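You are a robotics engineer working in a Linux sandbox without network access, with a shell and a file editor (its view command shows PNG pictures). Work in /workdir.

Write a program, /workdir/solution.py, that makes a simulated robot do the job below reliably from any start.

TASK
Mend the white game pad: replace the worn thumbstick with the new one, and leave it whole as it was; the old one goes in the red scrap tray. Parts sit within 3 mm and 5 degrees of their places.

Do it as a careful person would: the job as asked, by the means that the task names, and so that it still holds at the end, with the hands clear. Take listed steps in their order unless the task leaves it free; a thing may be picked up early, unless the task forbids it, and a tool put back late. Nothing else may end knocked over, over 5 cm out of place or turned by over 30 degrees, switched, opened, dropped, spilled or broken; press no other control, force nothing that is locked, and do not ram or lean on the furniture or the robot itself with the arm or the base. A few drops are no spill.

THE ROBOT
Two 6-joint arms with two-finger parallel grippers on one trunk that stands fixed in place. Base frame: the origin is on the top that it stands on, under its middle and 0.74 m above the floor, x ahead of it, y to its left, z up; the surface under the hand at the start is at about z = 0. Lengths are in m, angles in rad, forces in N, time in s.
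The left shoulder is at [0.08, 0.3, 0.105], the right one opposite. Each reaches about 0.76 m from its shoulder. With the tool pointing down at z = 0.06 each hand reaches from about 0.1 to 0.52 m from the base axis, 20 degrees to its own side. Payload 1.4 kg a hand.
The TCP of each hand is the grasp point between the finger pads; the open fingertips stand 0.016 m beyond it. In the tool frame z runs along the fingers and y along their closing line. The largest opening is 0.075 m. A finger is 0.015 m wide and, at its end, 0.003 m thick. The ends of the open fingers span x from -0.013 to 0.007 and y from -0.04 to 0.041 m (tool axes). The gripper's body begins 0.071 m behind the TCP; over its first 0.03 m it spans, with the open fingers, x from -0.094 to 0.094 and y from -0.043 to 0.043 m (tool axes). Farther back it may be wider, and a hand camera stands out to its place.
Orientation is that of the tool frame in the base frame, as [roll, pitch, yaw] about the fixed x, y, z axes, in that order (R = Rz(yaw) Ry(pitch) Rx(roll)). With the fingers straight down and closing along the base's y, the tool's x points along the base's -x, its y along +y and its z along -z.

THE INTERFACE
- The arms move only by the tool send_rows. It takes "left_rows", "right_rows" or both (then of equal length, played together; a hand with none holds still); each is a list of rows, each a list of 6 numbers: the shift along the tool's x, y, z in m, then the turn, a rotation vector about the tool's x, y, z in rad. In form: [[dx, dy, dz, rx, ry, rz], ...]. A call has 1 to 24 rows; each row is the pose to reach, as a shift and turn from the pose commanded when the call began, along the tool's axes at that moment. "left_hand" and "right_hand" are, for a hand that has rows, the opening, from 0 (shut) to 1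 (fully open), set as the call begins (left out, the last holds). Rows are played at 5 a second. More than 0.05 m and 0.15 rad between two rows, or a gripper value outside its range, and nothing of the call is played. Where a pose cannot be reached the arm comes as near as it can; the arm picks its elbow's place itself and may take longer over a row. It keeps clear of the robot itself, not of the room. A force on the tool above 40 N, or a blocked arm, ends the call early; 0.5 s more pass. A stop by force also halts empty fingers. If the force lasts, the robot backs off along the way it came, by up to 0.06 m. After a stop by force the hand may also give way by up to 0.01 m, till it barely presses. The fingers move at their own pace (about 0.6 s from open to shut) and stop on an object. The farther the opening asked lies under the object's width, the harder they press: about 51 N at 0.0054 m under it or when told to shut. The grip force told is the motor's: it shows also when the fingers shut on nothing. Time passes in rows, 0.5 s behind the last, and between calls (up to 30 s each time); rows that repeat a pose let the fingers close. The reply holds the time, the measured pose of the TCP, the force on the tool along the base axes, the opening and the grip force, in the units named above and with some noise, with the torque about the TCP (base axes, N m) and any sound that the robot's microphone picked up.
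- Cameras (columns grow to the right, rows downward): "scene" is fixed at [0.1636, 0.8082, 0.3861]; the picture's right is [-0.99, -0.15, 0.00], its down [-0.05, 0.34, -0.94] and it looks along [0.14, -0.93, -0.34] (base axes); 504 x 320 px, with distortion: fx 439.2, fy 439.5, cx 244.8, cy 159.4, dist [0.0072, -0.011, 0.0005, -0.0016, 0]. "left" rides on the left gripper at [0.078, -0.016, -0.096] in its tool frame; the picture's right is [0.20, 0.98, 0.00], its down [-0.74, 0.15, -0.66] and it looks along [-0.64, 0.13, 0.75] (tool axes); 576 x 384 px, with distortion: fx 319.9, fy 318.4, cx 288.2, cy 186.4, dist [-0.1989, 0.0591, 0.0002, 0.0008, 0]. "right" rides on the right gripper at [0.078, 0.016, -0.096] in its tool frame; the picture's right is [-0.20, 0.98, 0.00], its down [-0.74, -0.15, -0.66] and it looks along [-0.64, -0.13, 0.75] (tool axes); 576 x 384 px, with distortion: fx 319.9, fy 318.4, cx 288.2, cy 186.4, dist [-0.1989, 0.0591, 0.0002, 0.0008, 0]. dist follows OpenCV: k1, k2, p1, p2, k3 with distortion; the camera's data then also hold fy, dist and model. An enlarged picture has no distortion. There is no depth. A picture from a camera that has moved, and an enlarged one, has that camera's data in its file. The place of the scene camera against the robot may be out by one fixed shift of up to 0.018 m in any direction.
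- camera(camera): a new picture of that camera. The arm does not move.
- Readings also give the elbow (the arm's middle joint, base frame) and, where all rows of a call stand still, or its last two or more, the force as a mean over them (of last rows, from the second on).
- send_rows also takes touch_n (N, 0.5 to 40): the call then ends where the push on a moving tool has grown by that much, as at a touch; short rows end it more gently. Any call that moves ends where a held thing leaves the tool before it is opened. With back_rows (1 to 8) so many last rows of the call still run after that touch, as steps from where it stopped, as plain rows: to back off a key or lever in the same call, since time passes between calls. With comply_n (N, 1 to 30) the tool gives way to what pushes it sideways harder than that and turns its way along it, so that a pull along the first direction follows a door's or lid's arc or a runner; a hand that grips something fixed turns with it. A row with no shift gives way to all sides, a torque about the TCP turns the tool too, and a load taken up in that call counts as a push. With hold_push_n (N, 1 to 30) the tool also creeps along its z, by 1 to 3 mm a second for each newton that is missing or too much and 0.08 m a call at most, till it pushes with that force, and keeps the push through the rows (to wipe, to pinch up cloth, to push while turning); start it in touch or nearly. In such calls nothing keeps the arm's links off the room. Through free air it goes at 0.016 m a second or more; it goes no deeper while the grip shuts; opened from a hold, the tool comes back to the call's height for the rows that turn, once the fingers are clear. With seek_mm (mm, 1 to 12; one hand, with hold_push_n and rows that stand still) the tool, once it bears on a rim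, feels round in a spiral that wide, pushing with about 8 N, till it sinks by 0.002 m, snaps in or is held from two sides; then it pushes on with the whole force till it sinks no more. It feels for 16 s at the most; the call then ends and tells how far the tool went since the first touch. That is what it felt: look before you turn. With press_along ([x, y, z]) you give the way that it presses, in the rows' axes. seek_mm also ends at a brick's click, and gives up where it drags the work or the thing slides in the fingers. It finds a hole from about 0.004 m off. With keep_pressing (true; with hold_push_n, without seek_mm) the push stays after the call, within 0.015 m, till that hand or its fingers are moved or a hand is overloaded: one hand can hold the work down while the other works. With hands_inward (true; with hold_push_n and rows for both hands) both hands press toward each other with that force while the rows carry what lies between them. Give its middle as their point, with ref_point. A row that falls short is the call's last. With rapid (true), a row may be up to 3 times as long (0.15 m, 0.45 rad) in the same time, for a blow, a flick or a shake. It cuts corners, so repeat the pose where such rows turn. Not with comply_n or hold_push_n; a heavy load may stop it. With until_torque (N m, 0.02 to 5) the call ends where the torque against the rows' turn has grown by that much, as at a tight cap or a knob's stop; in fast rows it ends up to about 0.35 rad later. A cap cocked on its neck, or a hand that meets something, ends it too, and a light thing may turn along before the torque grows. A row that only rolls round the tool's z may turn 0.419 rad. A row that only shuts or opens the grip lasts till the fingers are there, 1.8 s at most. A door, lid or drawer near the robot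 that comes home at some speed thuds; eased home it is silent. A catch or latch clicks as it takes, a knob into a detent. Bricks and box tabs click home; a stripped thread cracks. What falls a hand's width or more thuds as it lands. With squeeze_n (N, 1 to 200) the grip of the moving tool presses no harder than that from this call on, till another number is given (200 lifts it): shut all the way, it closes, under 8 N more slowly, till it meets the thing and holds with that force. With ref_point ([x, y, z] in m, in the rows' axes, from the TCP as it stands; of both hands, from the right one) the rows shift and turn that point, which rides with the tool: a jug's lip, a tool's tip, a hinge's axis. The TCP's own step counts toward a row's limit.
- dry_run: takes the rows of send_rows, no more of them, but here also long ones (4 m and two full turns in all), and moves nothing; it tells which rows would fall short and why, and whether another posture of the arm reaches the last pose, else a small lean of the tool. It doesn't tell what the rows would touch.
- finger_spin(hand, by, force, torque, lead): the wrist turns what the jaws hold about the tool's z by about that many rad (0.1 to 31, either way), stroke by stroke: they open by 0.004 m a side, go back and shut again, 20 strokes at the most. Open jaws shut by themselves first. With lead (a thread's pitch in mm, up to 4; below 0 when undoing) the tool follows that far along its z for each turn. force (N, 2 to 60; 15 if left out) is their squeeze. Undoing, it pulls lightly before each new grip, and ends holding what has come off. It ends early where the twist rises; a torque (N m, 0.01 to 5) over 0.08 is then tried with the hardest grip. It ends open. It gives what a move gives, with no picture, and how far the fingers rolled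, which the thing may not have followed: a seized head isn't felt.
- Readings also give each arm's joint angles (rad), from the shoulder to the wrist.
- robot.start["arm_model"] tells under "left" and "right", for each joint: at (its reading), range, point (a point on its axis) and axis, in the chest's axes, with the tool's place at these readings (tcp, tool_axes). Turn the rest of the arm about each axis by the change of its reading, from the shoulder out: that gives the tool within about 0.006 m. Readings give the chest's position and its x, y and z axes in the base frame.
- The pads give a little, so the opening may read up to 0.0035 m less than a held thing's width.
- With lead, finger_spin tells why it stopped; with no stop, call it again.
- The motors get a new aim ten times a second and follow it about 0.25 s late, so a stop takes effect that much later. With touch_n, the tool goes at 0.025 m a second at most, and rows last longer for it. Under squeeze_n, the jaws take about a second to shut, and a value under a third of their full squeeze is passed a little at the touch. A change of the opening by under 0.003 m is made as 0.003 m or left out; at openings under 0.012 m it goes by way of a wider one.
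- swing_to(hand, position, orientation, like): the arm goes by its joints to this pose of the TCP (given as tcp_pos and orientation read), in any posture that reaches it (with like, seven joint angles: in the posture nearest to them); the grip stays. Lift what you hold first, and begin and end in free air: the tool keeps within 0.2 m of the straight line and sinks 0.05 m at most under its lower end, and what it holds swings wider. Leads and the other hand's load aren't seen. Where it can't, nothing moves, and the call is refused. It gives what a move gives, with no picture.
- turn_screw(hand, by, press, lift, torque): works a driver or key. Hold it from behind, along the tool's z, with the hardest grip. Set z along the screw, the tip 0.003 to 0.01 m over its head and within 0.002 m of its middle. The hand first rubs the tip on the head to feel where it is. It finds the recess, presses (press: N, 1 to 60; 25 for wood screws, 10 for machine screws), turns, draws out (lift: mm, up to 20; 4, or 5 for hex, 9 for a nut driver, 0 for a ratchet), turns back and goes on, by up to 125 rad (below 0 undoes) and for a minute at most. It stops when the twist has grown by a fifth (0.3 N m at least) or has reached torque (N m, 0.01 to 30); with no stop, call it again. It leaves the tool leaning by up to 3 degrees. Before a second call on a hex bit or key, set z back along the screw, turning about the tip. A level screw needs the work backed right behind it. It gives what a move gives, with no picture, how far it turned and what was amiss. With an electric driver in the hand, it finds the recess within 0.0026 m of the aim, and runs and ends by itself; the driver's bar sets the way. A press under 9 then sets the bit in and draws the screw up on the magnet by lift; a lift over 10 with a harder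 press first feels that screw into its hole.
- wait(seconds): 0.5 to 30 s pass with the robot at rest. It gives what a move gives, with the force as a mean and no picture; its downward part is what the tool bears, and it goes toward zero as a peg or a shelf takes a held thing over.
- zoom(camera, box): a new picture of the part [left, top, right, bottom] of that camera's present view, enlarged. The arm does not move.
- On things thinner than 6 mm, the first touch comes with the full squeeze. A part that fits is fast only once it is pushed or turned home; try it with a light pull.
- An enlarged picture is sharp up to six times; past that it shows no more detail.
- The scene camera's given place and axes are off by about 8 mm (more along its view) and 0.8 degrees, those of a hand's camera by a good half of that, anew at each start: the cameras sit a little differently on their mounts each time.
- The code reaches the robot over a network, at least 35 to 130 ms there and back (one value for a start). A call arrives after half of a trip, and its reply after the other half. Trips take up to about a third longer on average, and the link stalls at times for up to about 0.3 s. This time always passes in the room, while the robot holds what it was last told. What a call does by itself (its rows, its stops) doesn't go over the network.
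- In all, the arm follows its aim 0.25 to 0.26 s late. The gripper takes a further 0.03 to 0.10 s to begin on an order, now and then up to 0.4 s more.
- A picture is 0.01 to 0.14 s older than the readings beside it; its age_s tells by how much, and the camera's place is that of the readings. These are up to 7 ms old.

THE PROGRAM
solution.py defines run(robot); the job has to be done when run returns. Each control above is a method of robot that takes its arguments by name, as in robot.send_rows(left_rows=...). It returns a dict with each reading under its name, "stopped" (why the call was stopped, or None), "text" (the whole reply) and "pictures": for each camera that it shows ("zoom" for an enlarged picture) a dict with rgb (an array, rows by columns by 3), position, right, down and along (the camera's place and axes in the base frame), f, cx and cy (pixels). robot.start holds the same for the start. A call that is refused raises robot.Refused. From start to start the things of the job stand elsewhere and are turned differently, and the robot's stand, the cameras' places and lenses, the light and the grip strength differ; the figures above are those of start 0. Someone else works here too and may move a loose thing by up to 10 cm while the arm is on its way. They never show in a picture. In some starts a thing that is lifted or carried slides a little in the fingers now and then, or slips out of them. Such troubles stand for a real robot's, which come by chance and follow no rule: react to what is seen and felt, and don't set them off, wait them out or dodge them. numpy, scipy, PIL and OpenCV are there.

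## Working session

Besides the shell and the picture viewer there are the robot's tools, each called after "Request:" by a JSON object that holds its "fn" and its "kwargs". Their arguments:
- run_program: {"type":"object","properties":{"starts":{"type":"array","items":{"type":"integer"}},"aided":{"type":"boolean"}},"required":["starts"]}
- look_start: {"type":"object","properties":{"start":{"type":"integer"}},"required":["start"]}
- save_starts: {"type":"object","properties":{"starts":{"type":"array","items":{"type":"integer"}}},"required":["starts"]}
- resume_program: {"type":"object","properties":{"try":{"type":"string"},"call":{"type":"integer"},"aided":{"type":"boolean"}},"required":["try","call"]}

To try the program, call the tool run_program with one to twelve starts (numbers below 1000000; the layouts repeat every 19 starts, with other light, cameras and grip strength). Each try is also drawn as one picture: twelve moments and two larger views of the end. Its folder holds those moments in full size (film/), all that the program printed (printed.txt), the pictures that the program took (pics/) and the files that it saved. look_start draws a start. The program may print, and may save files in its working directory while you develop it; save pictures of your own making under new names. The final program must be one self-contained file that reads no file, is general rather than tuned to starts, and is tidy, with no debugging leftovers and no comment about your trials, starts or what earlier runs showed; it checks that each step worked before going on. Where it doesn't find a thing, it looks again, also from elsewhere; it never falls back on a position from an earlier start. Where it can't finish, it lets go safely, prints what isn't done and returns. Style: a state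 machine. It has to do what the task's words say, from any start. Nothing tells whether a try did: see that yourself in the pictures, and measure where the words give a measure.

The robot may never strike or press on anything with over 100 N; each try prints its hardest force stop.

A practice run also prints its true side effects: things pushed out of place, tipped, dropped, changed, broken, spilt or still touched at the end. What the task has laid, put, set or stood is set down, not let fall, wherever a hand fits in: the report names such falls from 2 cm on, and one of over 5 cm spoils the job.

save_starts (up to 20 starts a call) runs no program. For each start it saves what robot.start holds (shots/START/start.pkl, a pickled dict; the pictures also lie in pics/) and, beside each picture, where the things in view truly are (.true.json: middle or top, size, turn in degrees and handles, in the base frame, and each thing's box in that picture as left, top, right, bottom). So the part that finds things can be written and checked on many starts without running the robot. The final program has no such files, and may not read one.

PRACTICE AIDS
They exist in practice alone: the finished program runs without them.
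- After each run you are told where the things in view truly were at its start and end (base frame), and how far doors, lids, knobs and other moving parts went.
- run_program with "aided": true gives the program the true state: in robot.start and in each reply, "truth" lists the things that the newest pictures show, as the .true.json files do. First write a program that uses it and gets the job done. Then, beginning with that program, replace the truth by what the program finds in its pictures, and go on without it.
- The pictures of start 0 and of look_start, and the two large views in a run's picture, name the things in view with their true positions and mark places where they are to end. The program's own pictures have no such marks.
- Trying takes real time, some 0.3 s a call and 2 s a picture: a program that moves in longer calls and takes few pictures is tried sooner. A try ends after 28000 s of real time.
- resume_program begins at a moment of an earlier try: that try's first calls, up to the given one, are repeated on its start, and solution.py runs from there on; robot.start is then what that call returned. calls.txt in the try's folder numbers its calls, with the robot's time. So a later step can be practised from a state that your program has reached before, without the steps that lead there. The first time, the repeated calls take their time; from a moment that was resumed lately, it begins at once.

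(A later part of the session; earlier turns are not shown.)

```bash
cd /workdir && cat src/f_bench.py src/e_arm.py
```

```text
# --------------------------------------------------------------------------
# The bench: what stands where, how to find it, and how to get there.
# --------------------------------------------------------------------------
WORK = flat(320, 70, 0, -35 * DEG)  # both hands reach the pad here
SPARE_ROOM = (215, -65), (445, 335)  # parts may be laid aside between these corners
CLEARANCE, EMPTY_CLEARANCE = 14.0, 24.0  # under a carried part, and under empty fingers
WEAK_MATCH, GOOD_MATCH, SURE_MATCH = 0.3, 0.45, 0.52
# Where the left hand rests and where it looks from (x, y, yaw); the right one's are mirrored.
REST = (330, 330, 0.0)
LOOKOUTS = [(250, 110, 0.0), (250, 215, 0.0), (330, 140, 0.0), (260, 150, -1.4), (250, 10, 0.0),
            (260, 210, 1.3), (350, 300, 0.0), (370, 240, -1.4), (230, 320, 0.0), (330, 300, 1.4)]


class Bench:
    """The two arms, and the program's belief about the things before them."""

    def __init__(self, robot):
        self.left, self.right = Arm(robot, "left", self.listen), Arm(robot, "right", self.listen)
        self.places = {}  # poses of the things that stand on the mat
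        self.fitted = [CROSS, DISC, PLATE, CAP, BRACKET, WORN, SOUND]  # what is on the pad
        self.seats = {part: part.seat for part in self.fitted}
        self.set_worn_side(0)
        self.holder = self.carried = self.in_hand = None  # arm, part, and its pose in the tool's frame
        self.pressing = None  # the point of the pad that the right hand holds down
        self.work = WORK
        self.fast = self.push_fits()  # how many push fits are home, by their sounds

    def listen(self, reply):
        heard = "".join(line for line in reply["text"].splitlines() if line.startswith("heard"))
        self.fast += heard.count("snap") - heard.count("pop")
        if reply.get("stopped"):
            for arm in (self.left, self.right):
                arm.halt(reply)

    def push_fits(self):
        return sum(bool(part.holds) for part in self.fitted)

    def set_worn_side(self, side):
        self.seats[WORN] = self.seats[NEW] = flat(*STICK_PLACES[side], 14)
        self.seats[SOUND] = flat(*STICK_PLACES[1 - side], 14)

    def place_of(self, part):
        return self.places[PAD] @ self.seats[part] if part in self.fitted else self.places[part]

    def over_pad(self, point, margin=0.0):
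        """Whether a point lies over the part of the pad that the face plate covers."""
        return PAD in self.places and PLATE.gaps(self.places[PAD], [point])[0] <= margin

    def shape_of(self, part, without=None):
        if part is not PAD:
            return part.shape
        return sum((p.shape.placed(self.seats[p]) for p in self.fitted if p is not without), PAD.shape)

    def in_the_way(self, part):
        """All else that may hide a part from a camera."""
        shape = Shape()
        for other, frame in self.places.items():
            if other is not part and not (other is PAD and part in self.fitted):
                shape += self.shape_of(other).placed(frame, hiding_only=True)
        if part in self.fitted:
            shape += self.shape_of(PAD, without=part).placed(self.places[PAD], hiding_only=True)
        if self.carried not in (None, part):
            shape += self.shape_of(self.carried).placed(self.holder.tool @ self.in_hand, hiding_only=True)
        return shape

    # ---- seeing ----

    def match(self, view, part, guess, covariance, reach, turn):
        """The best fit of a part near a guess."""
        shape, others = self.shape_of(part), self.in_the_way(part)
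        fit = refine(view, shape, guess, guess, covariance, others)
        if fit.score < 0.6:
            eye, depths = view.camera[:3, 3], (0.93, 1, 1.07) if reach > 10 else (1,)
            steps = 20 * np.arange(-int(reach / 20 + 0.3), int(reach / 20 + 0.3) + 1)
            points = [guess[:3, 3] + (x, y, 0) for x in steps for y in steps if np.hypot(x, y) < reach + 6]
            yaws = np.linspace(-turn, turn, 2 * int(turn / 0.1 + 0.5) + 1) if turn > 0.05 else (0,)
            frames = [pose(eye + depth * (point - eye), rot(yaw * UP) @ guess[:3, :3])
                      for point in points for depth in depths for yaw in yaws]
            starts = search(view, shape, frames, min(reach, 15), others, shrink=4 if reach > 10 else 3)
            fit = best([fit] + [refine(view, shape, s, guess, covariance, others) for s in starts])
        return fit

    def sight(self, arm, part, guess, reach=6.0, turn=0.04, sure=False):
        """Looks for a thing on the mat near a guess; its pose, or None."""
        view = arm.picture(apply(guess, part.corners(0.7 * reach)))
        covariance = arm.expect(guess, reach / 2, turn)
        fit = self.match(view, part, guess, covariance, reach, turn)
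        least = WEAK_MATCH if reach < 8 and distance(guess, fit.frame)[0] < 2 else GOOD_MATCH
        if fit.score < least or (sure and fit.score * min(fit.share / 0.7, 1) < SURE_MATCH):
            return None
        return levelled(arm.learn(fit, guess, covariance), guess[2, 3])

    def follow(self, arm, part, reach=6.0, turn=0.04):
        """Renews the place of a thing that should not have gone far."""
        for wider in (1, 3):
            frame = self.sight(arm, part, self.places[part], reach * wider, turn * wider)
            if frame is not None:
                self.places[part] = frame
                return frame
        raise Trouble(f"the {part.name} is not where it was")

    def scan(self, arm, part):
        """Looks for a thing anywhere in the hand's present view; its pose, or None."""
        view, size = arm.picture(), np.linalg.norm(part.high - part.low)
        tiles = np.array([(x, y, 0.0) for x in range(170, 520, 45) for y in range(-340, 450, 45)])
        local = apply(inv(view.camera), tiles)
        tiles = tiles[view.spans(local, -10) & (np.linalg.norm(local, axis=1) < 400)]
        yaws = np.arange(0, 2 * PI / part.folds, 0.175 if size > 60 else 0.27)
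        frames = [flat(*tile, yaw) for tile in tiles for yaw in yaws]
        tried = []
        for frame in search(view, self.shape_of(part), frames, 26, self.in_the_way(part),
                            shrink=4 if size > 100 else 2, keep=40):
            guess = flat(*view.on_level(view.pixels(frame[:3, 3]), 0), yaw_of(frame))
            taken = any(thing.gaps(place, [guess[:3, 3]])[0] == 0 for thing, place in self.places.items()
                        if thing is not PAD) or self.over_pad(guess[:3, 3])
            if len(tried) < 4 and not taken and all(distance(guess, t)[0] > 12 for t in tried):
                tried.append(guess)
                found = self.sight(arm, part, guess, 14, 0.2 if size > 60 else PI / part.folds, sure=True)
                if found is not None:
                    return found
        return None

    def hunt(self, part, near):
        """Looks for a thing from one lookout after the other, beginning near where it was."""
        lookouts = [(arm, self.mirrored(arm, place, 130)) for place in LOOKOUTS for arm in (self.left, self.right)]
        lookouts.sort(key=lambda item: np.linalg.norm(apply(item[1], (-40, 0, 146))[:2] - near[:2, 3]))
        self.places.pop(part, None)
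        for arm, lookout in lookouts:
            if self.holder not in (None, arm):
                continue
            self.make_way_for(arm)
            self.travel(arm, lookout, opening=None if self.holder else 75)
            if not arm.calibrated and not self.holder:
                arm.calibrate()
            frame = self.scan(arm, part)
            if frame is not None:
                turn = yaw_of(frame) - yaw_of(near)
                self.places[part] = frame @ flat(0, 0, 0, wrap(turn, 2 * PI / part.folds) - turn)
                return
        raise Trouble(f"the {part.name} is nowhere to be seen")

    def check_grip(self):
        """Renews the pose of the carried part in the hand, where it may have slid downwards."""
        arm, part = self.holder, self.carried
        if not self.grips(arm, part):
            raise Trouble(f"the {part.name} has slipped out of the fingers")
        guess = arm.tool @ self.in_hand
        view = arm.picture(np.vstack([apply(shifted(guess, z * UP), part.corners(3)) for z in (0, -6)]))
        axes = np.kron(np.eye(2), self.in_hand[:3, :3])
        covariance = axes.T @ spread(0.6, 0.5, 1.5, 0.02, 0.05, 0.02) @ axes
        fit = refine(view, self.shape_of(part), guess, guess, covariance, self.in_the_way(part))
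        for slide, turn in ((3, 0), (8, 0.1)):
            if fit.score < 0.55:
                slid = self.match(view, part, shifted(guess, -slide * UP), 9 * covariance, 8, turn)
                if slid.score > max(fit.score + 0.1, GOOD_MATCH) and slid.frame[2, 3] < guess[2, 3] + 1.5:
                    fit = slid
        if fit.score < WEAK_MATCH:
            raise Trouble(f"the {part.name} is not in the fingers as it should be")
        if fit.score > GOOD_MATCH:
            self.in_hand = inv(arm.tool) @ fit.frame

    @staticmethod
    def grips(arm, part):
        return abs(arm.width - part.width) < 2.5

    def off_seat(self, arm, part):
        """A fitted part's pose in the frame of its seat, or None if it is not seen there."""
        seat = self.place_of(part)
        view = arm.picture(apply(seat, part.corners(6)))
        fit = self.match(view, part, seat, spread(0.7, 0.7, 3, 0.05, 0.05, 0.08), 6, 0)
        return inv(seat) @ fit.frame if fit.score > GOOD_MATCH else None

    # ---- getting about ----

    @staticmethod
    def mirrored(arm, place, height):
        side = 1 if arm.side == "left" else -1
        return pointing_down((place[0], side * place[1], height), side * place[2])

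    def travel(self, arm, target, opening=None):
        """Takes a hand, and what it carries, over whatever stands between, to above the target."""
        if not arm.aim_known:
            arm.go(shifted(arm.tool, 8 * UP))
            arm.resync()
        start, hang = arm.tool, FINGER_LENGTH + EMPTY_CLEARANCE
        extent = np.c_[circle(max(arm.width, opening or 0) / 2 + 12, count=12)[0], np.zeros(12)]
        if arm is self.holder:
            extent = np.vstack([extent, apply(self.in_hand, self.carried.footprint())])
            lowest = apply(start @ self.in_hand, self.carried.corners())[:, 2].min()
            hang = max(FINGER_LENGTH, start[2, 3] - lowest) + CLEARANCE
        # The hand turns the way that its wrist allows, which need not be the short one.
        swing = (arm.nearly(target) - arm.links) @ arm.chain.motion(arm.links)[1][5]
        unturned = pose(target[:3, 3], rot(-swing * UP) @ target[:3, :3])
        shift, turn = distance(start, unturned)
        poses = []
        for share in np.linspace(0, 1, int(max(shift / 25, (turn + abs(swing)) / 0.11)) + 2):
            tool = between(start, unturned, share)
            poses.append(pose(tool[:3, 3], rot(share * swing * UP) @ tool[:3, :3]))
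        tops = [max([thing.high[2] for thing, frame in self.places.items()
                     if thing.gaps(frame, apply(tool, extent)).min() < 15], default=0) for tool in poses]
        for i, tool in enumerate(poses):
            height = max(tops[max(i - 1, 0):i + 2]) + hang
            tool[2, 3] = height if arm is self.holder and 0 < i < len(poses) - 1 else max(height, tool[2, 3])
        if poses[0][2, 3] > start[2, 3] + 5:
            arm.go(poses[0])
        arm.go(*poses[1:], step=40, opening=opening)

    def rest(self, arm):
        if arm is self.right:
            self.let_pad_go()
        target = self.mirrored(arm, REST, 120)
        if distance(arm.tool, target)[0] > 40:
            self.travel(arm, target)

    def make_way_for(self, arm):
        if arm is self.right:
            self.let_pad_go()
            self.rest(self.left)
        elif self.pressing is None:
            self.rest(self.right)

    def is_clear(self, part, frame):
        """Whether a part would stand clear of everything else, and of the work place."""
        others = [(thing, place) for thing, place in self.places.items() if thing is not part]
        if part is not PAD:
            others.append((PAD, self.work))
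        return all(thing.gaps(place, apply(frame, part.footprint())).min() > 16
                   and part.gaps(frame, apply(place, thing.footprint())).min() > 16 for thing, place in others)

    def free_spots(self, part, near, yaws):
        """Poses in which a part would stand clear, the nearest first."""
        (left, low), (right, high) = SPARE_ROOM
        spots = [tuple(near)] + list(itertools.product(range(left, right, 15), range(low, high, 15)))
        for spot, yaw in itertools.product(sorted(spots, key=lambda s: np.linalg.norm(np.subtract(s, near))), yaws):
            points = apply(flat(*spot, 0, yaw), part.footprint())
            inside = np.all((points[:, :2] > (left - 5, low - 5)) & (points[:, :2] < (right + 5, high + 5)))
            if inside and self.is_clear(part, flat(*spot, 0, yaw)):
                yield flat(*spot, 0, yaw)

    # ---- pressing with shut fingers ----

    def poise(self, arm, target, gap, tolerance):
        """Brings the tool to `gap` over a pose in the pad's frame, so that a dip will take it there."""
        for attempt in range(8):
            arm.land(arm.dipped(arm.nearly(self.places[PAD] @ target), -gap))
            aim = self.follow(arm, PAD) @ target
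            above = arm.tool[2, 3] - aim[2, 3]
            miss = arm.chain.forward(arm.dipped(arm.links, above))[:2, 3] - aim[:2, 3]
            if np.linalg.norm(miss) < tolerance * (1 + 0.15 * attempt):
                return above
        raise Trouble(f"the {arm.side} fingertips do not get into place")

    @staticmethod
    def leaning(hold, up=0.0, back=0.0):
        """The right tool in the pad's frame, leaning away over the grips, with its tip at a hold."""
        axes = rot(PI / 2 * UP) @ rot((0, -hold[3], 0)) @ pointing_down((0, 0, 0))[:3, :3] @ rot(-PI / 2 * UP)
        return pose(np.add(hold[:3], (0, -back, up)) - FINGER_LENGTH * axes[:, 2], axes)

    def hold_pad_down(self, hold):
        """Presses on the pad with the right hand's shut fingers."""
        arm = self.right
        self.make_way_for(arm)
        if not arm.aim_known:
            arm.resync()
        arm.go(*(self.places[PAD] @ self.leaning((0,) + hold[1:], *off) for off in ((70, 110), (45, 35))), opening=0)
        self.pressing = hold
        self.follow(arm, PAD, 20, 0.08)
        arm.go(*(self.places[PAD] @ self.leaning(hold, *off) for off in ((40, 30), (14, 5))))
        self.follow(arm, PAD, 8)
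        arm.dip(self.poise(arm, self.leaning(hold), 5, 2.5) + 2)
        self.bear_down(self.places[PAD] @ self.leaning(hold))

    def bear_down(self, target):
        self.right.strain(self.right.links, (-2, -4.5, -7, -10, -10))
        if distance(target, self.right.tool)[0] > 10:
            raise Trouble("the right fingers have slid off the game pad")

    def let_pad_go(self):
        if self.pressing is not None:
< truncated lines 280-323 >
...e tool's pose, and its shift and turn (base axes) for each joint."""
        frame, axes, points = np.eye(4), np.empty((6, 3)), np.empty((6, 3))
        for i, (axis, point) in enumerate(zip(self.axes, self.points)):
            axes[i], points[i] = frame[:3, :3] @ axis, apply(frame, point)
            turn = rot(axis * (joints[i] - self.rest[i]))
            frame = frame @ pose(point - turn @ point, turn)
        frame = frame @ self.tool
        return frame, np.vstack([np.cross(axes, frame[:3, 3] - points).T, axes.T])

    def forward(self, joints):
        return self.motion(joints)[0]

    def solve(self, target, joints):
        """Joint angles for a pose, found from those given; None if there are none."""
        scale = np.array([1, 1, 1, 200, 200, 200])
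        for _ in range(40):
            frame, slopes = self.motion(joints)
            error = scale * np.r_[target[:3, 3] - frame[:3, 3], rotvec(target[:3, :3] @ frame[:3, :3].T)]
            if np.abs(error).max() < 0.01:
                return joints
            slopes = slopes * scale[:, None]
            step = np.linalg.solve(slopes.T @ slopes + 4 * np.eye(6), slopes.T @ error)
            joints = joints + step * min(1, 0.4 / np.abs(step).max())
        return None

    def seed(self, target):
        """The resting posture, turned towards a pose."""
        joints = self.rest.copy()
        way = target[:2, 3] - self.points[0, :2]
        joints[0] = np.arctan2(way[1], way[0]) * self.axes[0, 2]
        frame, slopes = self.motion(joints)
        joints[5] += yaw_of(target @ inv(frame)) * np.sign(slopes[5, 5])
        return joints

    def margin(self, joints):
        return min((joints - self.low).min(), (self.high - joints).min())


class Arm:
    """One arm with its gripper and camera."""

    def __init__(self, robot, side, listener):
        self.robot, self.side, self.listener = robot, side, listener
        self.chain = Chain(robot.start["arm_model"][side], robot.start["chest position"])
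        self.read(robot.start)
        self.aim = self.joints.copy()  # joint angles of the pose last commanded
        self.aim_known = False
        self.sag, self.friction = np.zeros(6), FRICTION  # a sliding joint's aim less its reading: sag +- friction
        self.bias = np.zeros(6)  # true less read joint angles, here
        self.doubt = np.diag(np.full(6, 0.04 ** 2))  # covariance of the bias
        picture = robot.start["pictures"][side]
        self.lens = {key: picture[key] for key in ("f", "cx", "cy", "dist")}
        self.lens["size"] = np.array(picture["rgb"].shape[1::-1], float)
        axes = Rotation.from_matrix(np.c_[picture["right"], picture["down"], picture["along"]])
        camera = pose(np.array(picture["position"]) * 1000 - (0, 0, MAT_TOP), axes.as_matrix())
        self.mount = inv(self.chain.forward(self.joints)) @ camera
        self.calibrated = False

    def read(self, reply):
        axes = Rotation.from_euler("xyz", reply[self.side + "_orientation"]).as_matrix()
        tool = pose(np.array(reply[self.side + "_tcp_pos"]) * 1000 - (0, 0, MAT_TOP), axes)
        joints = np.array(reply[self.side + "_joint angles"])[Chain.JOINTS]
        finer = self.chain.solve(tool, joints)
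        self.joints = joints if finer is None else finer
        self.width = reply[self.side + "_grip_width"] * 1000

    def call(self, control, **arguments):
        """Makes the robot move, and takes in its reply."""
        try:
            reply = control(**arguments)
        except self.robot.Refused as refusal:
            raise Trouble(f"a move of the {self.side} arm was refused: {refusal}")
        before, lines = self.joints, reply["text"].splitlines()
        self.read(reply)
        self.listener(reply)
        way = np.abs(self.joints - before)
        growth = 0.0015 + 0.15 * np.minimum(way, 0.1) + 0.1 * way[1:4].max() ** 0.5 * min(way.max(), 0.1)
        self.doubt = self.doubt + spread(*growth)
        excess = np.sqrt(np.maximum(np.diag(self.doubt) / 0.04 ** 2, 1))
        self.doubt = self.doubt / np.outer(excess, excess)
        reason = reply["stopped"] or next((line for line in lines if "out of reach" in line), None)
        if reason:
            self.halt(reply)
            raise Stopped(f"the {self.side} arm was stopped: {reason}")

    def halt(self, reply):
        """After a stop the aim lies about where the arm is."""
        self.read(reply)
        self.aim, self.aim_known = self.joints.copy(), False

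    @property
    def links(self):
        """The best guess of the true joint angles."""
        return self.joints + self.bias - np.clip(PLAY_RATE * (self.aim - self.joints), -PLAY, PLAY)

    @property
    def tool(self):
        return self.chain.forward(self.links)

    def joints_for(self, target, margin=0.05):
        """True joint angles for a pose, or None if it is out of reach."""
        links = self.chain.solve(target, self.chain.seed(target))
        return links if links is not None and self.chain.margin(links - self.bias) > margin else None

    def reaches(self, target, margin=0.07):
        return self.joints_for(shifted(target, 8 * UP), margin) is not None

    def nearly(self, target):
        """True joint angles for a pose, the tool leaning outwards as far as it must to get there."""
        axis = np.cross(unit(np.r_[target[:2, 3] - self.chain.points[0, :2], 0]), UP)
        for margin, lean in itertools.product((0.05, 0.0), np.arange(0, 26, 2) * DEG):
            links = self.joints_for(pose(target[:3, 3], rot(axis * lean) @ target[:3, :3]), margin)
            if links is not None:
                return links
        raise Trouble(f"the {self.side} arm cannot reach {np.round(target[:3, 3])}")

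    # ---- moving ----

    def play(self, aims, opening=None, **options):
        """Sends joint aims as rows, with more rows between them where a step is too long."""
        joints = [self.aim]
        for after in np.clip(aims, self.chain.low + 0.015, self.chain.high - 0.015):
            shift, turn = distance(self.chain.forward(joints[-1]), self.chain.forward(after))
            joints += list(np.linspace(joints[-1], after, int(max(shift / 45, turn / 0.135)) + 2)[1:])
        if opening is not None:
            options[self.side + "_hand"] = float(np.clip(opening / 75, 0, 1))
        for first in range(1, len(joints), 24):
            start, batch = inv(self.chain.forward(self.aim)), joints[first:first + 24]
            rows = np.array([twist(start @ self.chain.forward(j)) for j in batch]) / (1000, 1000, 1000, 1, 1, 1)
            self.call(self.robot.send_rows, **{self.side + "_rows": rows.round(7).tolist()}, **options)
            self.aim = batch[-1]

    def aim_for(self, links, ways=0.0):
        """The aim that brings the links to these angles, each joint sliding its way (+1, -1, or 0 at ease)."""
        return links - self.bias + self.sag + ways * self.friction

    def follow(self, path, opening=None):
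        """Takes the links along a list of true joint angles; gives each joint's last stretch in one direction."""
        before, stretch, aims = self.links, np.zeros(6), []
        for links in path:
            step = np.where(np.abs(links - before) > 0.0008, links - before, 0)
            turning = (step != 0) & (step * stretch <= 0)
            stretch = np.where(turning, step, stretch + step)
            if turning.any():
                aims.append(self.aim_for(before, np.sign(stretch) * np.where(turning, 0.7, 1)))
            before = before + step
            aims.append(self.aim_for(before, np.sign(stretch)))
        self.play(aims + aims[-1:], opening)
        return stretch

    def adapt(self, links, ways, gain):
        """Learns the lead that joints need when they slide these ways, from where they have stopped."""
        step = gain * np.clip(links - self.links, -0.015, 0.015) * np.abs(ways) / 2
        self.sag = (self.sag + step).clip(-0.025, 0.025)
        self.friction = (self.friction + ways * step).clip(0.4 * FRICTION, 1.8 * FRICTION)

    def route(self, *targets, step=25.0):
        """True joint angles along straight lines from here through these poses."""
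        path = []
        for start, target in zip((self.tool,) + targets, targets):
            shift, turn = distance(start, target)
            count = int(max(shift / step, turn / 0.11)) + 1
            path += [self.nearly(between(start, target, (i + 1) / count)) for i in range(count)]
        return path

    def go(self, *targets, step=25.0, opening=None):
        """Goes straight from pose to pose, slowing down at the end; does not stay much too low."""
        path = [self.links] + self.route(*targets, step=step)
        path = path[1:-1] + [path[-1] + rest * (path[-2] - path[-1]) for rest in (0.4, 0.1, 0)]
        for _ in range(3):
            rising = self.follow(path, opening) * np.sign(RUN_UP) > 0.008
            self.adapt(path[-1], rising * np.sign(RUN_UP), 0.6)
            if self.tool[2, 3] > targets[-1][2, 3] - 4:
                break
            path = path[-1:]

    def land(self, links, run_up=1.0, lead_in=None):
        """Comes down to these angles with all joints sliding the same way as ever."""
        path = lead_in or [self.links + run_up * RUN_UP]
        self.follow(path + [links + rest * run_up * RUN_UP for rest in (1, 0.5, 0.2, 0.05, 0)])
        self.adapt(links, -np.sign(RUN_UP), 0.45)

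    def dipped(self, links, drop):
        """These joint angles, with the shoulder alone turned so that the tool is that much lower."""
        return links - SHOULDER * drop / self.chain.motion(links)[1][2, 1]

    def dip(self, drop):
        """Sinks (or rises) by the shoulder alone; friction keeps the other joints where they are."""
        links, aims = self.links, []
        for share in np.r_[np.linspace(0, 1, int(abs(drop) / 3) + 2), 1]:
            aims.append(np.where(SHOULDER, self.aim_for(self.dipped(links, share * drop), np.sign(drop)), self.aim))
        self.play(aims)

    def touch_down(self, dips=4):
        """Sinks until something bears the hand or its load."""
        for _ in range(dips):
            height = self.tool[2, 3]
            self.dip(8)
            if height - self.tool[2, 3] < 5:
                return self.strain(self.links, (-2, 0, 0))
        raise Trouble(f"the {self.side} hand finds nothing to bear on")

    def resync(self):
        """In free air: commands the present pose outright, so that the aim is known again."""
        aim = self.aim_for(self.links)
        target = self.chain.forward(aim)
        try:
            self.call(self.robot.swing_to, hand=self.side, position=((target[:3, 3] + MAT_TOP * UP) / 1000).tolist(),
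                      orientation=Rotation.from_matrix(target[:3, :3]).as_euler("xyz").tolist(),
                      like=np.insert(aim, 2, 0).tolist())
        except Trouble:
            return  # too near the other arm for a swing; the aim is nearly right as it is
        self.aim, self.aim_known = aim, True

    def grip(self, opening, squeeze=200):
        """Opens or shuts the fingers, with the arm at ease."""
        self.play([self.aim_for(self.links)])
        try:
            self.play([self.aim] * (3 if opening else 6), opening, squeeze_n=squeeze)
        except Stopped:
            self.play([self.aim] * 4, opening, squeeze_n=squeeze)

    def strain(self, links, forces):
        """Makes the tool, held at these angles, pull upwards (or push) with one force after another."""
        give = self.chain.motion(links)[1][2] / STIFFNESS
        aims = []
        for force in forces:
            # The other joints get a little less, so that their friction holds them when the part gives.
            shares = np.where(SHOULDER, force, np.sign(force) * max(abs(force) - 3, 0))
            aims.append(self.aim_for(links, -np.sign(force) * SHOULDER) + shares * give)
        self.play(aims)

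    # ---- seeing ----

    def cover(self):
        bodies = [(np.array(body) + (0, self.width / 2, 0)) * (1, side, 1)
                  for body in FINGER_BODIES for side in (-1, 1)]
        return [ConvexHull(apply(inv(self.mount), body)) for body in bodies]

    def picture(self, points=None, most=5.0):
        """An undistorted picture, enlarged as far as these world points allow."""
        lens, size = self.lens, self.lens["size"]
        box = np.r_[0, 0, size]
        if points is not None:
            local = apply(inv(self.tool @ self.mount), points)
            plane = (local[:, :2] / np.maximum(local[:, 2:], 20)).clip(-1.2, 1.2)
            square = np.minimum(np.sum(plane ** 2, 1, keepdims=True), 1.8)
            plane *= 1 + lens["dist"][0] * square + lens["dist"][1] * square ** 2
            pixels = (plane * lens["f"] + (lens["cx"], lens["cy"])).clip(0, size)
            half = np.clip((np.ptp(pixels, axis=0) / size).max(), 1 / most, 1) * size / 2
            middle = ((pixels.min(0) + pixels.max(0)) / 2).clip(half, size - half)
            box = np.r_[middle - half, middle + half]
        reply = self.robot.zoom(camera=self.side, box=box.tolist())
        self.listener(reply)
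        return View(reply["pictures"]["zoom"], self.tool @ self.mount, self.cover())

    def calibrate(self):
        """Finds the camera's true place on the hand from the open fingertips."""
        tips = [(x, y, z) for x, z in ((12, 22), (-28, -10), (12, 0)) for y in (-50, 50)]
        view = self.picture(apply(self.tool, tips))
        view.camera, view.cover = self.mount, ()
        shape, covariance = fingertip_shape(75), spread(5, 5, 5, 0.006, 0.006, 0.006)
        starts = search(view, shape, [pose((0, 0, z)) for z in (-6, -3, 0, 3, 6)], 12, shrink=2)
        fit = best(refine(view, shape, start, np.eye(4), covariance) for start in starts)
        if fit.score > 0.7:
            self.mount, self.calibrated = inv(fit.frame) @ self.mount, True
        return fit

    def sway(self, frame):
        """How a thing seems to move, in its own frame, with an error in each joint's bias."""
        tool, slopes = self.chain.motion(self.links)
        shift = slopes[:3] + np.cross(slopes[3:].T, frame[:3, 3] - tool[:3, 3]).T
        return -np.vstack([frame[:3, :3].T @ shift, frame[:3, :3].T @ slopes[3:]])

    def expect(self, frame, play, turn):
        """Covariance of the seeming pose of a thing on the mat whose place is known to play and turn."""
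        sway, axes = self.sway(frame), np.kron(np.eye(2), frame[:3, :3])
        return sway @ self.doubt @ sway.T + axes.T @ spread(play, play, 0.2, 0.002, 0.002, turn) @ axes

    def learn(self, fit, guess, covariance):
        """Corrects the bias from the fit of a thing on the mat, and gives that thing's pose."""
        seen = inv(self.tool) @ fit.frame
        gain = self.doubt @ self.sway(guess).T @ np.linalg.inv(covariance)
        self.bias = self.bias + gain @ twist(inv(guess) @ fit.frame)
        self.doubt = self.doubt - gain @ (covariance - fit.covariance) @ gain.T
        return self.tool @ seen
```

```bash
cd /workdir && cat src/a_geom.py src/b_shape.py src/c_parts.py
```

```text
import itertools

import cv2
import numpy as np
from scipy.spatial import ConvexHull
from scipy.spatial.transform import Rotation

# --------------------------------------------------------------------------
# Geometry.  Lengths are in mm, angles in rad, poses are 4 x 4 matrices.
# --------------------------------------------------------------------------
PI = np.pi
DEG = PI / 180


def rot(vector):
    return cv2.Rodrigues(np.asarray(vector, float))[0]


def rotvec(matrix):
    return Rotation.from_matrix(matrix[:3, :3]).as_rotvec()


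def pose(position=(0, 0, 0), rotation=None):
    result = np.eye(4)
    result[:3, 3] = position
    if rotation is not None:
        result[:3, :3] = rotation
    return result


def flat(x, y, z, yaw=0.0):
    return pose((x, y, z), rot((0, 0, yaw)))


def pointing_down(position, yaw=0.0):
    """The tool straight down; at yaw 0 its camera stands on the side of -x."""
    return pose(position, rot((0, 0, yaw)) @ np.diag([-1.0, 1.0, -1.0]))


def inv(frame):
    return pose(-frame[:3, :3].T @ frame[:3, 3], frame[:3, :3].T)


def apply(frame, points):
    return np.asarray(points, float) @ frame[:3, :3].T + frame[:3, 3]


def twist(frame):
    return np.r_[frame[:3, 3], rotvec(frame)]


def from_twist(values):
    return pose(values[:3], rot(values[3:6]))


def shifted(frame, shift):
    return pose(frame[:3, 3] + shift, frame[:3, :3])


def unit(vectors):
    vectors = np.asarray(vectors, float)
    return vectors / np.maximum(np.linalg.norm(vectors, axis=-1, keepdims=True), 1e-9)


def wrap(angle, period=2 * PI):
    return (angle + period / 2) % period - period / 2


def yaw_of(frame):
    return np.arctan2(frame[1, 0] - frame[0, 1], frame[0, 0] + frame[1, 1])


def tilt_of(frame):
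    return np.arccos(np.clip(frame[2, 2], -1, 1))


def levelled(frame, z=0.0):
    return flat(frame[0, 3], frame[1, 3], z, yaw_of(frame))


def between(start, end, share):
    turn = rotvec(end[:3, :3] @ start[:3, :3].T)
    return pose(start[:3, 3] + share * (end[:3, 3] - start[:3, 3]), rot(share * turn) @ start[:3, :3])


def distance(start, end):
    """How far two poses are apart: (mm, rad)."""
    step = twist(inv(start) @ end)
    return np.linalg.norm(step[:3]), np.linalg.norm(step[3:])


def spread(*deviations):
    return np.diag(np.array(deviations, float) ** 2)


# --------------------------------------------------------------------------
# Edge models: outlines are lofted into solids whose contours can be drawn
# for any point of view.
# --------------------------------------------------------------------------
ANY, DARK, LIGHT, TEAL, YELLOW, BLUE, ORANGE, GREEN, RED = range(9)


def circle(radius, x=0.0, y=0.0, count=40):
    angles = np.arange(count) * 2 * PI / count
    normals = np.c_[np.cos(angles), np.sin(angles)]
    return normals * radius + (x, y), normals


def polygon(corners, radii, step=1.5):
    """Points and outward normals of a counter-clockwise polygon with round corners."""
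    corners = np.asarray(corners, float)
    arcs = []
    for i, radius in enumerate(np.broadcast_to(radii, len(corners))):
        before = unit(corners[i] - corners[i - 1])
        after = unit(corners[(i + 1) % len(corners)] - corners[i])
        turn = np.arctan2(before[0] * after[1] - before[1] * after[0], before @ after)
        count = int(abs(turn) / 0.25) + 2
        angles = np.arctan2(-before[0], before[1]) + np.linspace(0, turn, count)
        normals = np.c_[np.cos(angles), np.sin(angles)]
        first = corners[i] - before * radius * np.tan(abs(turn) / 2)
        arcs.append((first + np.sign(turn) * radius * (normals - normals[0]), normals))
    points, normals = [], []
    for (arc, arc_normals), (following, _) in zip(arcs, arcs[1:] + arcs[:1]):
        count = int(np.linalg.norm(following[0] - arc[-1]) / step + 0.37) + 2
        side = np.linspace(arc[-1], following[0], count)[1:-1]
        points += [arc, side]
        normals += [arc_normals, np.tile(arc_normals[-1], (len(side), 1))]
    return np.vstack(points), np.vstack(normals)


def oblong(width, depth, radius=0.05, x=0.0, y=0.0, step=1.5):
    corners = np.array([(1, -1), (1, 1), (-1, 1), (-1, -1)]) * (width / 2, depth / 2)
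    return polygon(corners + (x, y), radius, step)


def hole(outline):
    return outline[0][::-1], -outline[1][::-1]


def wall(low, high, top=0.0, bottom=0.0):
    """Profile (inset, height) of an upright wall with rounded ends."""
    quarter = np.linspace(0, PI / 2, 6)
    start = [(bottom * (1 - np.sin(a)), low + bottom * (1 - np.cos(a))) for a in quarter]
    end = [(top * (1 - np.cos(a)), high - top * (1 - np.sin(a))) for a in quarter]
    return (start if bottom else start[:1]) + (end if top else end[:1])


class Shape:
    """Candidate contour pieces of a rigid thing, and the blocks that hide what is behind."""

    # Columns of `edges`: middle, direction, both face normals, outward direction,
    # length, look as an outline, look as a crease (-1: none).
    def __init__(self):
        self.edges = np.zeros((0, 18))
        self.blocks = []

    def add(self, start, end, first, second, out, look, crease):
        start, end, first, second, out = (
            np.reshape(a, (-1, 3)) for a in np.broadcast_arrays(start, end, first, second, out))
        length = np.linalg.norm(end - start, axis=1)
        rows = np.c_[(start + end) / 2, unit(end - start), first, second, unit(out), length,
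                     np.full(len(start), look), np.full(len(start), crease)]
        self.edges = np.vstack([self.edges, rows[length > 0.25]])

    def loft(self, outline, profile, look, crease=-1, foot=True, solid=True):
        points, normals = outline
        profile = np.asarray(profile, float)
        grid = np.array([np.c_[points - normals * inset, np.full(len(points), z)]
                         for inset, z in profile])
        sides = unit(normals + np.roll(normals, -1, 0))
        slopes = unit(np.vstack([(-1, 0), np.diff(profile, axis=0), (1, 0)]))
        faces = np.array([np.c_[sides * rise, np.full(len(sides), run)] for run, rise in slopes])
        for j, ring in enumerate(grid):
            sharp = slopes[j] @ slopes[j + 1] < 0.85
            kind = (look if j == 0 and foot else crease if j else -1) if sharp else -1
            self.add(ring, np.roll(ring, -1, 0), faces[j], faces[j + 1],
                      faces[j] + faces[j + 1], look, kind)
            if j:
                previous = np.roll(faces[j], 1, 0)
                bent = np.sum(previous * faces[j], 1) < 0.99999
                count = int(np.linalg.norm(profile[j] - profile[j - 1]) / 1.5 + 0.37) + 2
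                line = np.linspace(grid[j - 1][bent], ring[bent], count)
                self.add(line[:-1], line[1:], previous[bent], faces[j][bent],
                          previous[bent] + faces[j][bent], look, -1)
        if solid:
            self.block(outline, profile[0, 1], profile[-1, 1], shrink=0.3 + 0.5 * profile[-1, 0])

    def paint(self, outline, z, look, frame=np.eye(4)):
        """An edge between two colours on a flat face."""
        points, normals = outline
        ring = apply(frame, np.c_[points, np.full(len(points), z)])
        out = np.c_[normals + np.roll(normals, -1, 0), np.zeros(len(points))] @ frame[:3, :3].T
        self.add(ring, np.roll(ring, -1, 0), frame[:3, 2], frame[:3, 2], out, look, look)

    def block(self, outline, low, high, holes=(), shrink=0.3):
        points = outline[0] - outline[1] * shrink
        corner, far = points.min(0) - 0.5, points.max(0) + 0.5
        mask = np.zeros(np.ceil((far - corner) * 5).astype(int)[::-1] + 1, np.uint8)
        for ring, value in [(points, 1)] + [(h[0] + h[1] * 0.3, 0) for h in holes]:
            cv2.fillPoly(mask, [np.round((ring - corner) * 5).astype(np.int32)], value)
        self.blocks.append((np.eye(4), np.r_[corner, low + 0.15], np.r_[far, high - 0.15], mask))

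    def placed(self, frame, hiding_only=False):
        result = Shape()
        if not hiding_only:
            result.edges = self.edges.copy()
            result.edges[:, :3] = apply(frame, self.edges[:, :3])
            for k in (3, 6, 9, 12):
                result.edges[:, k:k + 3] = self.edges[:, k:k + 3] @ frame[:3, :3].T
        result.blocks = [(b[0] @ inv(frame),) + b[1:] for b in self.blocks]
        return result

    def thinned(self, count):
        """The same shape with only about so many of its contour pieces."""
        result = Shape()
        total = np.cumsum(self.edges[:, 15])
        result.edges = self.edges[np.unique(np.searchsorted(total, np.linspace(0, total[-1], count)[1:-1]))]
        result.blocks = self.blocks
        return result

    def __add__(self, other):
        result = Shape()
        result.edges = np.vstack([self.edges, other.edges])
        result.blocks = self.blocks + other.blocks
        return result

    def hides(self, points, eye):
        """Which of the points cannot be seen from the eye."""
        hidden = np.zeros(len(points), bool)
        for into, low, high, mask in self.blocks:
            start = apply(into, points)
            way = apply(into, eye) - start
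            way[np.abs(way) < 1e-9] = 1e-9
            a, b = (low - start) / way, (high - start) / way
            enter, leave = np.minimum(a, b).max(1).clip(0), np.maximum(a, b).min(1).clip(None, 1)
            hit = np.flatnonzero((leave > enter) & ~hidden)
            along = np.linspace(enter[hit], leave[hit], 14)[..., None]
            cells = np.round((start[hit, :2] + along * way[hit, :2] - low[:2]) * 5).astype(int)
            hidden[hit] = mask[cells[..., 1], cells[..., 0]].any(0)
        return hidden

    def contour(self, eye):
        """Indices and looks of the pieces that show as edges from the eye."""
        ray = unit(eye - self.edges[:, :3])
        first, second = (np.sum(ray * self.edges[:, k:k + 3], 1) for k in (6, 9))
        outline = (first > 0) != (second > 0)
        crease = (np.minimum(first, second) > 0.06) & (self.edges[:, 17] >= 0)
        index = np.flatnonzero(outline | crease)
        index = index[~self.hides(self.edges[index, :3], eye)]
        return index, np.where(outline, self.edges[:, 16], self.edges[:, 17])[index].astype(int)


# --------------------------------------------------------------------------
# The parts, each with its origin at the level of its underside.  The pad's
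# frame lies on the mat under the face plate: x to the disc, y off the grips.
# --------------------------------------------------------------------------
STICK_PLACES = [(-26, -7), (26, -7)]
POST_PLACES = [(-51, 9), (51, 9)]
LOCK_PLACE = (0, 8)


def body_shape():
    shape = Shape()
    corners, radii = [(34.05, -28.95), (49.6, -80.6), (86.2, -80.3), (67.95, 28.85)], [6.2, 16.5, 16.4, 12]
    outline = polygon(corners + [(-x, y) for x, y in corners[::-1]], radii + radii[::-1], 2.5)
    shape.loft(outline, wall(0, 14, 3.75, 2.7), DARK, foot=False)
    shape.paint(oblong(120, 49, step=2), 14.3, GREEN)
    shape.loft(circle(3.1, *LOCK_PLACE, 24), [(0, 14.3), (0, 30.8), (1.25, 33)], LIGHT)
    for side, stick, post in zip((-1, 1), STICK_PLACES, POST_PLACES):
        shape.block(oblong(28, 38, 13, 62 * side, -56), 14, 26)
        shape.block(oblong(3, 50, 0.1, 62 * side), 14, 21)
        shape.loft(oblong(27.7, 7.2, 1.5, 44 * side, 31.2), wall(1.6, 12.2, 2.6, 2.6), DARK, foot=False)
        shape.loft(circle(3.62, *post, 24), [(0, 14.3), (0, 43.5), (1.25, 45.4)], LIGHT)
        outer, inner = (oblong(size, size, 0.05, *stick, 1.2) for size in (29.1, 27))
        shape.loft(outer, wall(14.3, 19.6), LIGHT, solid=False)
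        shape.loft(hole(inner), wall(14.3, 19.6), LIGHT, crease=LIGHT, foot=False, solid=False)
        shape.block(outer, 14, 19.6, [inner])
    return shape


def plate_shape():
    shape = Shape()
    outline = oblong(131.5, 57.6, 4.8, step=2.5)
    shape.loft(outline, wall(0, 26, 2.5), ANY, solid=False)
    holes = [circle(10.6, *place) for place in STICK_PLACES] + [circle(4.42, *place, 24) for place in POST_PLACES]
    for ring in holes:
        shape.loft(hole(ring), wall(24, 26), LIGHT, crease=LIGHT, foot=False, solid=False)
    shape.block(outline, 24, 26, holes, shrink=2.8)
    shape.block(outline, 0, 24, [oblong(127, 53, 4)], shrink=0.4)
    for x in (-11, 11):
        shape.paint(oblong(9.2, 4.3, 0.3, x, 16.05, 1), 26.3, DARK)
    return shape


def bracket_shape():
    shape = Shape()
    outline = oblong(84, 43.6, y=-2.7, step=2)
    holes = [circle(10, *place) for place in STICK_PLACES] + [circle(3.9, *LOCK_PLACE, 24)]
    for ring in [outline] + [hole(ring) for ring in holes]:
        shape.loft(ring, wall(6.3, 8), ANY, crease=ANY, foot=False, solid=False)
    shape.block(outline, 6.3, 8, holes)
    for y in (-23.7, 18.3):
        shape.block(oblong(84.6, 2.2, y=y), 0, 7)
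    return shape


def cap_shape():
    shape = Shape()
    shape.loft(circle(6.5, count=64), wall(0, 9.8, 1.5), ORANGE)
    return shape


def stick_shape(worn):
    shape = Shape()
    shape.loft(oblong(24.2, 24.2, step=1), wall(0, 10.4), ANY, crease=ANY)
    for k in range(4):
        side = pose(rotation=rot((0, 0, k * PI / 2)) @ rot((PI / 2, 0, 0)))
        shape.paint(oblong(13.7, 4.35, y=7.45, step=0.7), 12.1, TEAL, side)
    shape.loft(circle(7.42, count=32), wall(10.4, 11.5), DARK)
    shape.loft(circle(3, count=24), wall(16, 32.1), DARK, foot=False)
    shape.loft(circle(8.47), wall(32.1, 41.05, 1.75), ANY if worn else DARK, foot=False)
    if not worn:
        shape.paint(circle(6.42), 41.35, TEAL)
        shape.paint(hole(circle(4.5)), 41.35, TEAL)
    return shape


def disc_shape():
    shape = Shape()
    shape.loft(circle(11.8), wall(0, 9.3, 1.6), BLUE)
    for x, y in circle(6.92, count=4)[0]:
        shape.loft(circle(3.78, x, y, 20), wall(9.3, 10.4), YELLOW)
    return shape


def cross_shape():
    shape = Shape()
    arm = [(11.3, -3.75, 0), (11.3, 3.75, 0), (4.5, 3.75, 0), (3.75, 4.5, 0)]
    corners = np.vstack([apply(flat(0, 0, 0, k * PI / 2), arm)[:, :2] for k in range(4)])
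    shape.loft(polygon(corners, [0.4, 0.4, 0.05, 0.05] * 4, 1), wall(0, 9.7, 0.4), DARK)
    return shape


def tray_shape():
    shape = Shape()
    outer, inner = oblong(101, 91, 8, step=2.5), oblong(95, 85, 5, step=2.5)
    shape.loft(outer, wall(0, 25, 1.5), RED, solid=False)
    shape.block(outer, 0, 25, [inner], shrink=1.5)
    shape.block(outer, 0, 4)
    return shape


def fingertip_shape(width):
    """Those edges of the open fingers that stand out against the mat, in the tool's frame."""
    shape = Shape()
    for side in (-1, 1):
        mirror = np.array([1, side, 1])
        for start, end, faces, out, count in (
                ((6.25, 3.35, 13.3), (6.28, 5.3, 2.2), ((1, 0, 0), (-1, 0, 0)), (0, 1, 0), 12),
                ((6.5, 1.25, 16), (6.5, 2.35, 16), ((1, 0, 0), (-1, 0, 0)), (0, 0, 1), 4),
                ((3.9, 0, 16), (-3.7, 0, 16), ((0, -1, 0), (0, 0, 1)), (0, -1, 0.2), 8),
                ((-7.5, 0, 13.4), (-26.6, 0.27, -8.7), ((0, -1, 0), (-1, 0, 0)), (0, -1, 0), 12)):
            line = (np.linspace(start, end, count + 1) + (0, width / 2, 0)) * mirror
            shape.add(line[:-1], line[1:], faces[0] * mirror, faces[1] * mirror, out * mirror, DARK, -1)
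    return shape


# Corners (x, y outwards from the inner face, z) of convex bodies that hold one finger and its rail.
FINGER_BODIES = [
    [(x, y, z) for z, xs, thick in ((16, (6.5, -5.5), 3), (0, (6.5, -19.5), 5.7), (-12, (10, -30), 8))
     for x in xs for y in (0, thick)],
    [(x, y, z) for z, xs, thick in ((-5, (8, -24), 6.5), (-60, (24, -70), 25)) for x in xs for y in (0, thick)],
    [(x, y, z) for x in (12, -94) for y in (-40, 30) for z in (-60, -90)]]
FINGER_LENGTH = 16.0  # from the TCP to the fingertips


class Part:
    """A thing of the job: how it looks, how it is held, and how it goes onto the pad."""

    def __init__(self, name, shape, folds, grip=(0, 0, 0), yaw=0.0, width=0, opening=75,
                 seat=None, entries=(), holds=(), push_yaw=0.0, spot=None):
        self.name, self.shape = name, shape
        self.folds = folds  # how often it looks the same in one turn
        self.grasp = pointing_down(grip, yaw)  # the tool in the part's frame
        self.width, self.opening = width, opening
        self.seat = seat  # its pose in the pad's frame
        self.entries = entries  # heights over the seat: where it meets a post or socket, and where it is past that
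        self.holds = holds  # push fits only: where the pad can be held down while it is pulled off
        self.push_yaw = push_yaw  # push fits only: how the hand is turned to press it home
        self.spot = spot  # where it is best laid aside
        self.low, self.high = shape.edges[:, :3].min(0) * (1, 1, 0), shape.edges[:, :3].max(0)

    def corners(self, margin=0.0):
        return np.array(list(itertools.product(*zip(self.low - margin, self.high + margin))))

    def footprint(self):
        """Points all over its plan, and where the open fingers stand beside it."""
        xs, ys = (np.linspace(a, b, int((b - a) / 15) + 2) for a, b in zip(self.low[:2], self.high[:2]))
        fingers = [(x, side * (self.opening / 2 + 8), self.grasp[2, 3]) for x in (-15, 5) for side in (-1, 1)]
        return np.vstack([[(x, y, 0) for x in xs for y in ys], apply(self.grasp, fingers)])

    def gaps(self, frame, points):
        """Level distances of points from this part where it stands."""
        local = apply(inv(frame), points)[:, :2]
        return np.linalg.norm(np.maximum(self.low[:2] - local, local - self.high[:2]).clip(0), axis=1)


# Where a fingertip holds the pad down (x, y, z), and how far its hand then leans away.
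ON_PLATE, LEFT_GRIP, RIGHT_GRIP = (0, -19, 40, 55 * DEG), (-62, -55, 31, 46 * DEG), (62, -55, 31, 46 * DEG)
CROSS = Part("direction cross", cross_shape(), 4, (-2.5, 0, 18.5), width=22.2, opening=36,
             seat=flat(*POST_PLACES[0], 40), entries=[(5.4, 1.5)], holds=(ON_PLATE, LEFT_GRIP), spot=(255, 185))
DISC = Part("button disc", disc_shape(), 4, (0, 0, 18.5), width=22.7, opening=38,
            seat=flat(*POST_PLACES[1], 40), entries=[(5.4, 1.5)], holds=(ON_PLATE, RIGHT_GRIP), spot=(275, 245))
PLATE = Part("face plate", plate_shape(), 1, (0, 0, 24), width=57.3,
             seat=flat(0, 0, 14), entries=[(17.1, 13), (7.4, 3)], holds=(LEFT_GRIP, RIGHT_GRIP),
             push_yaw=PI / 2, spot=(380, 190))
CAP = Part("lock cap", cap_shape(), 24, (0, 1, 18.5), PI / 2, width=12, opening=25,
           seat=flat(*LOCK_PLACE, 27), entries=[(6, 1.3)], holds=(LEFT_GRIP, RIGHT_GRIP),
           push_yaw=PI / 2, spot=(280, 305))
BRACKET = Part("stick bracket", bracket_shape(), 1, (0, -2.7, 17.3), width=43, opening=58,
               seat=flat(0, 0, 19), entries=[(29.8, 21.5), (7.7, 2.8)], spot=(385, 295))
WORN, SOUND, NEW = (
    Part(name, stick_shape(name.startswith("worn")), 4, (0, 0, 46), width=15.8, opening=32,
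         entries=[(5.6, 3)], spot=spot)
    for name, spot in (("worn thumbstick", (265, -10)), ("sound thumbstick", (250, 130)),
                       ("new thumbstick", (230, -50))))
PAD = Part("game pad", body_shape(), 1, (0, 0, 21), width=57.5)
PAD.high[2] = 56
TRAY = Part("scrap tray", tray_shape(), 2)
```

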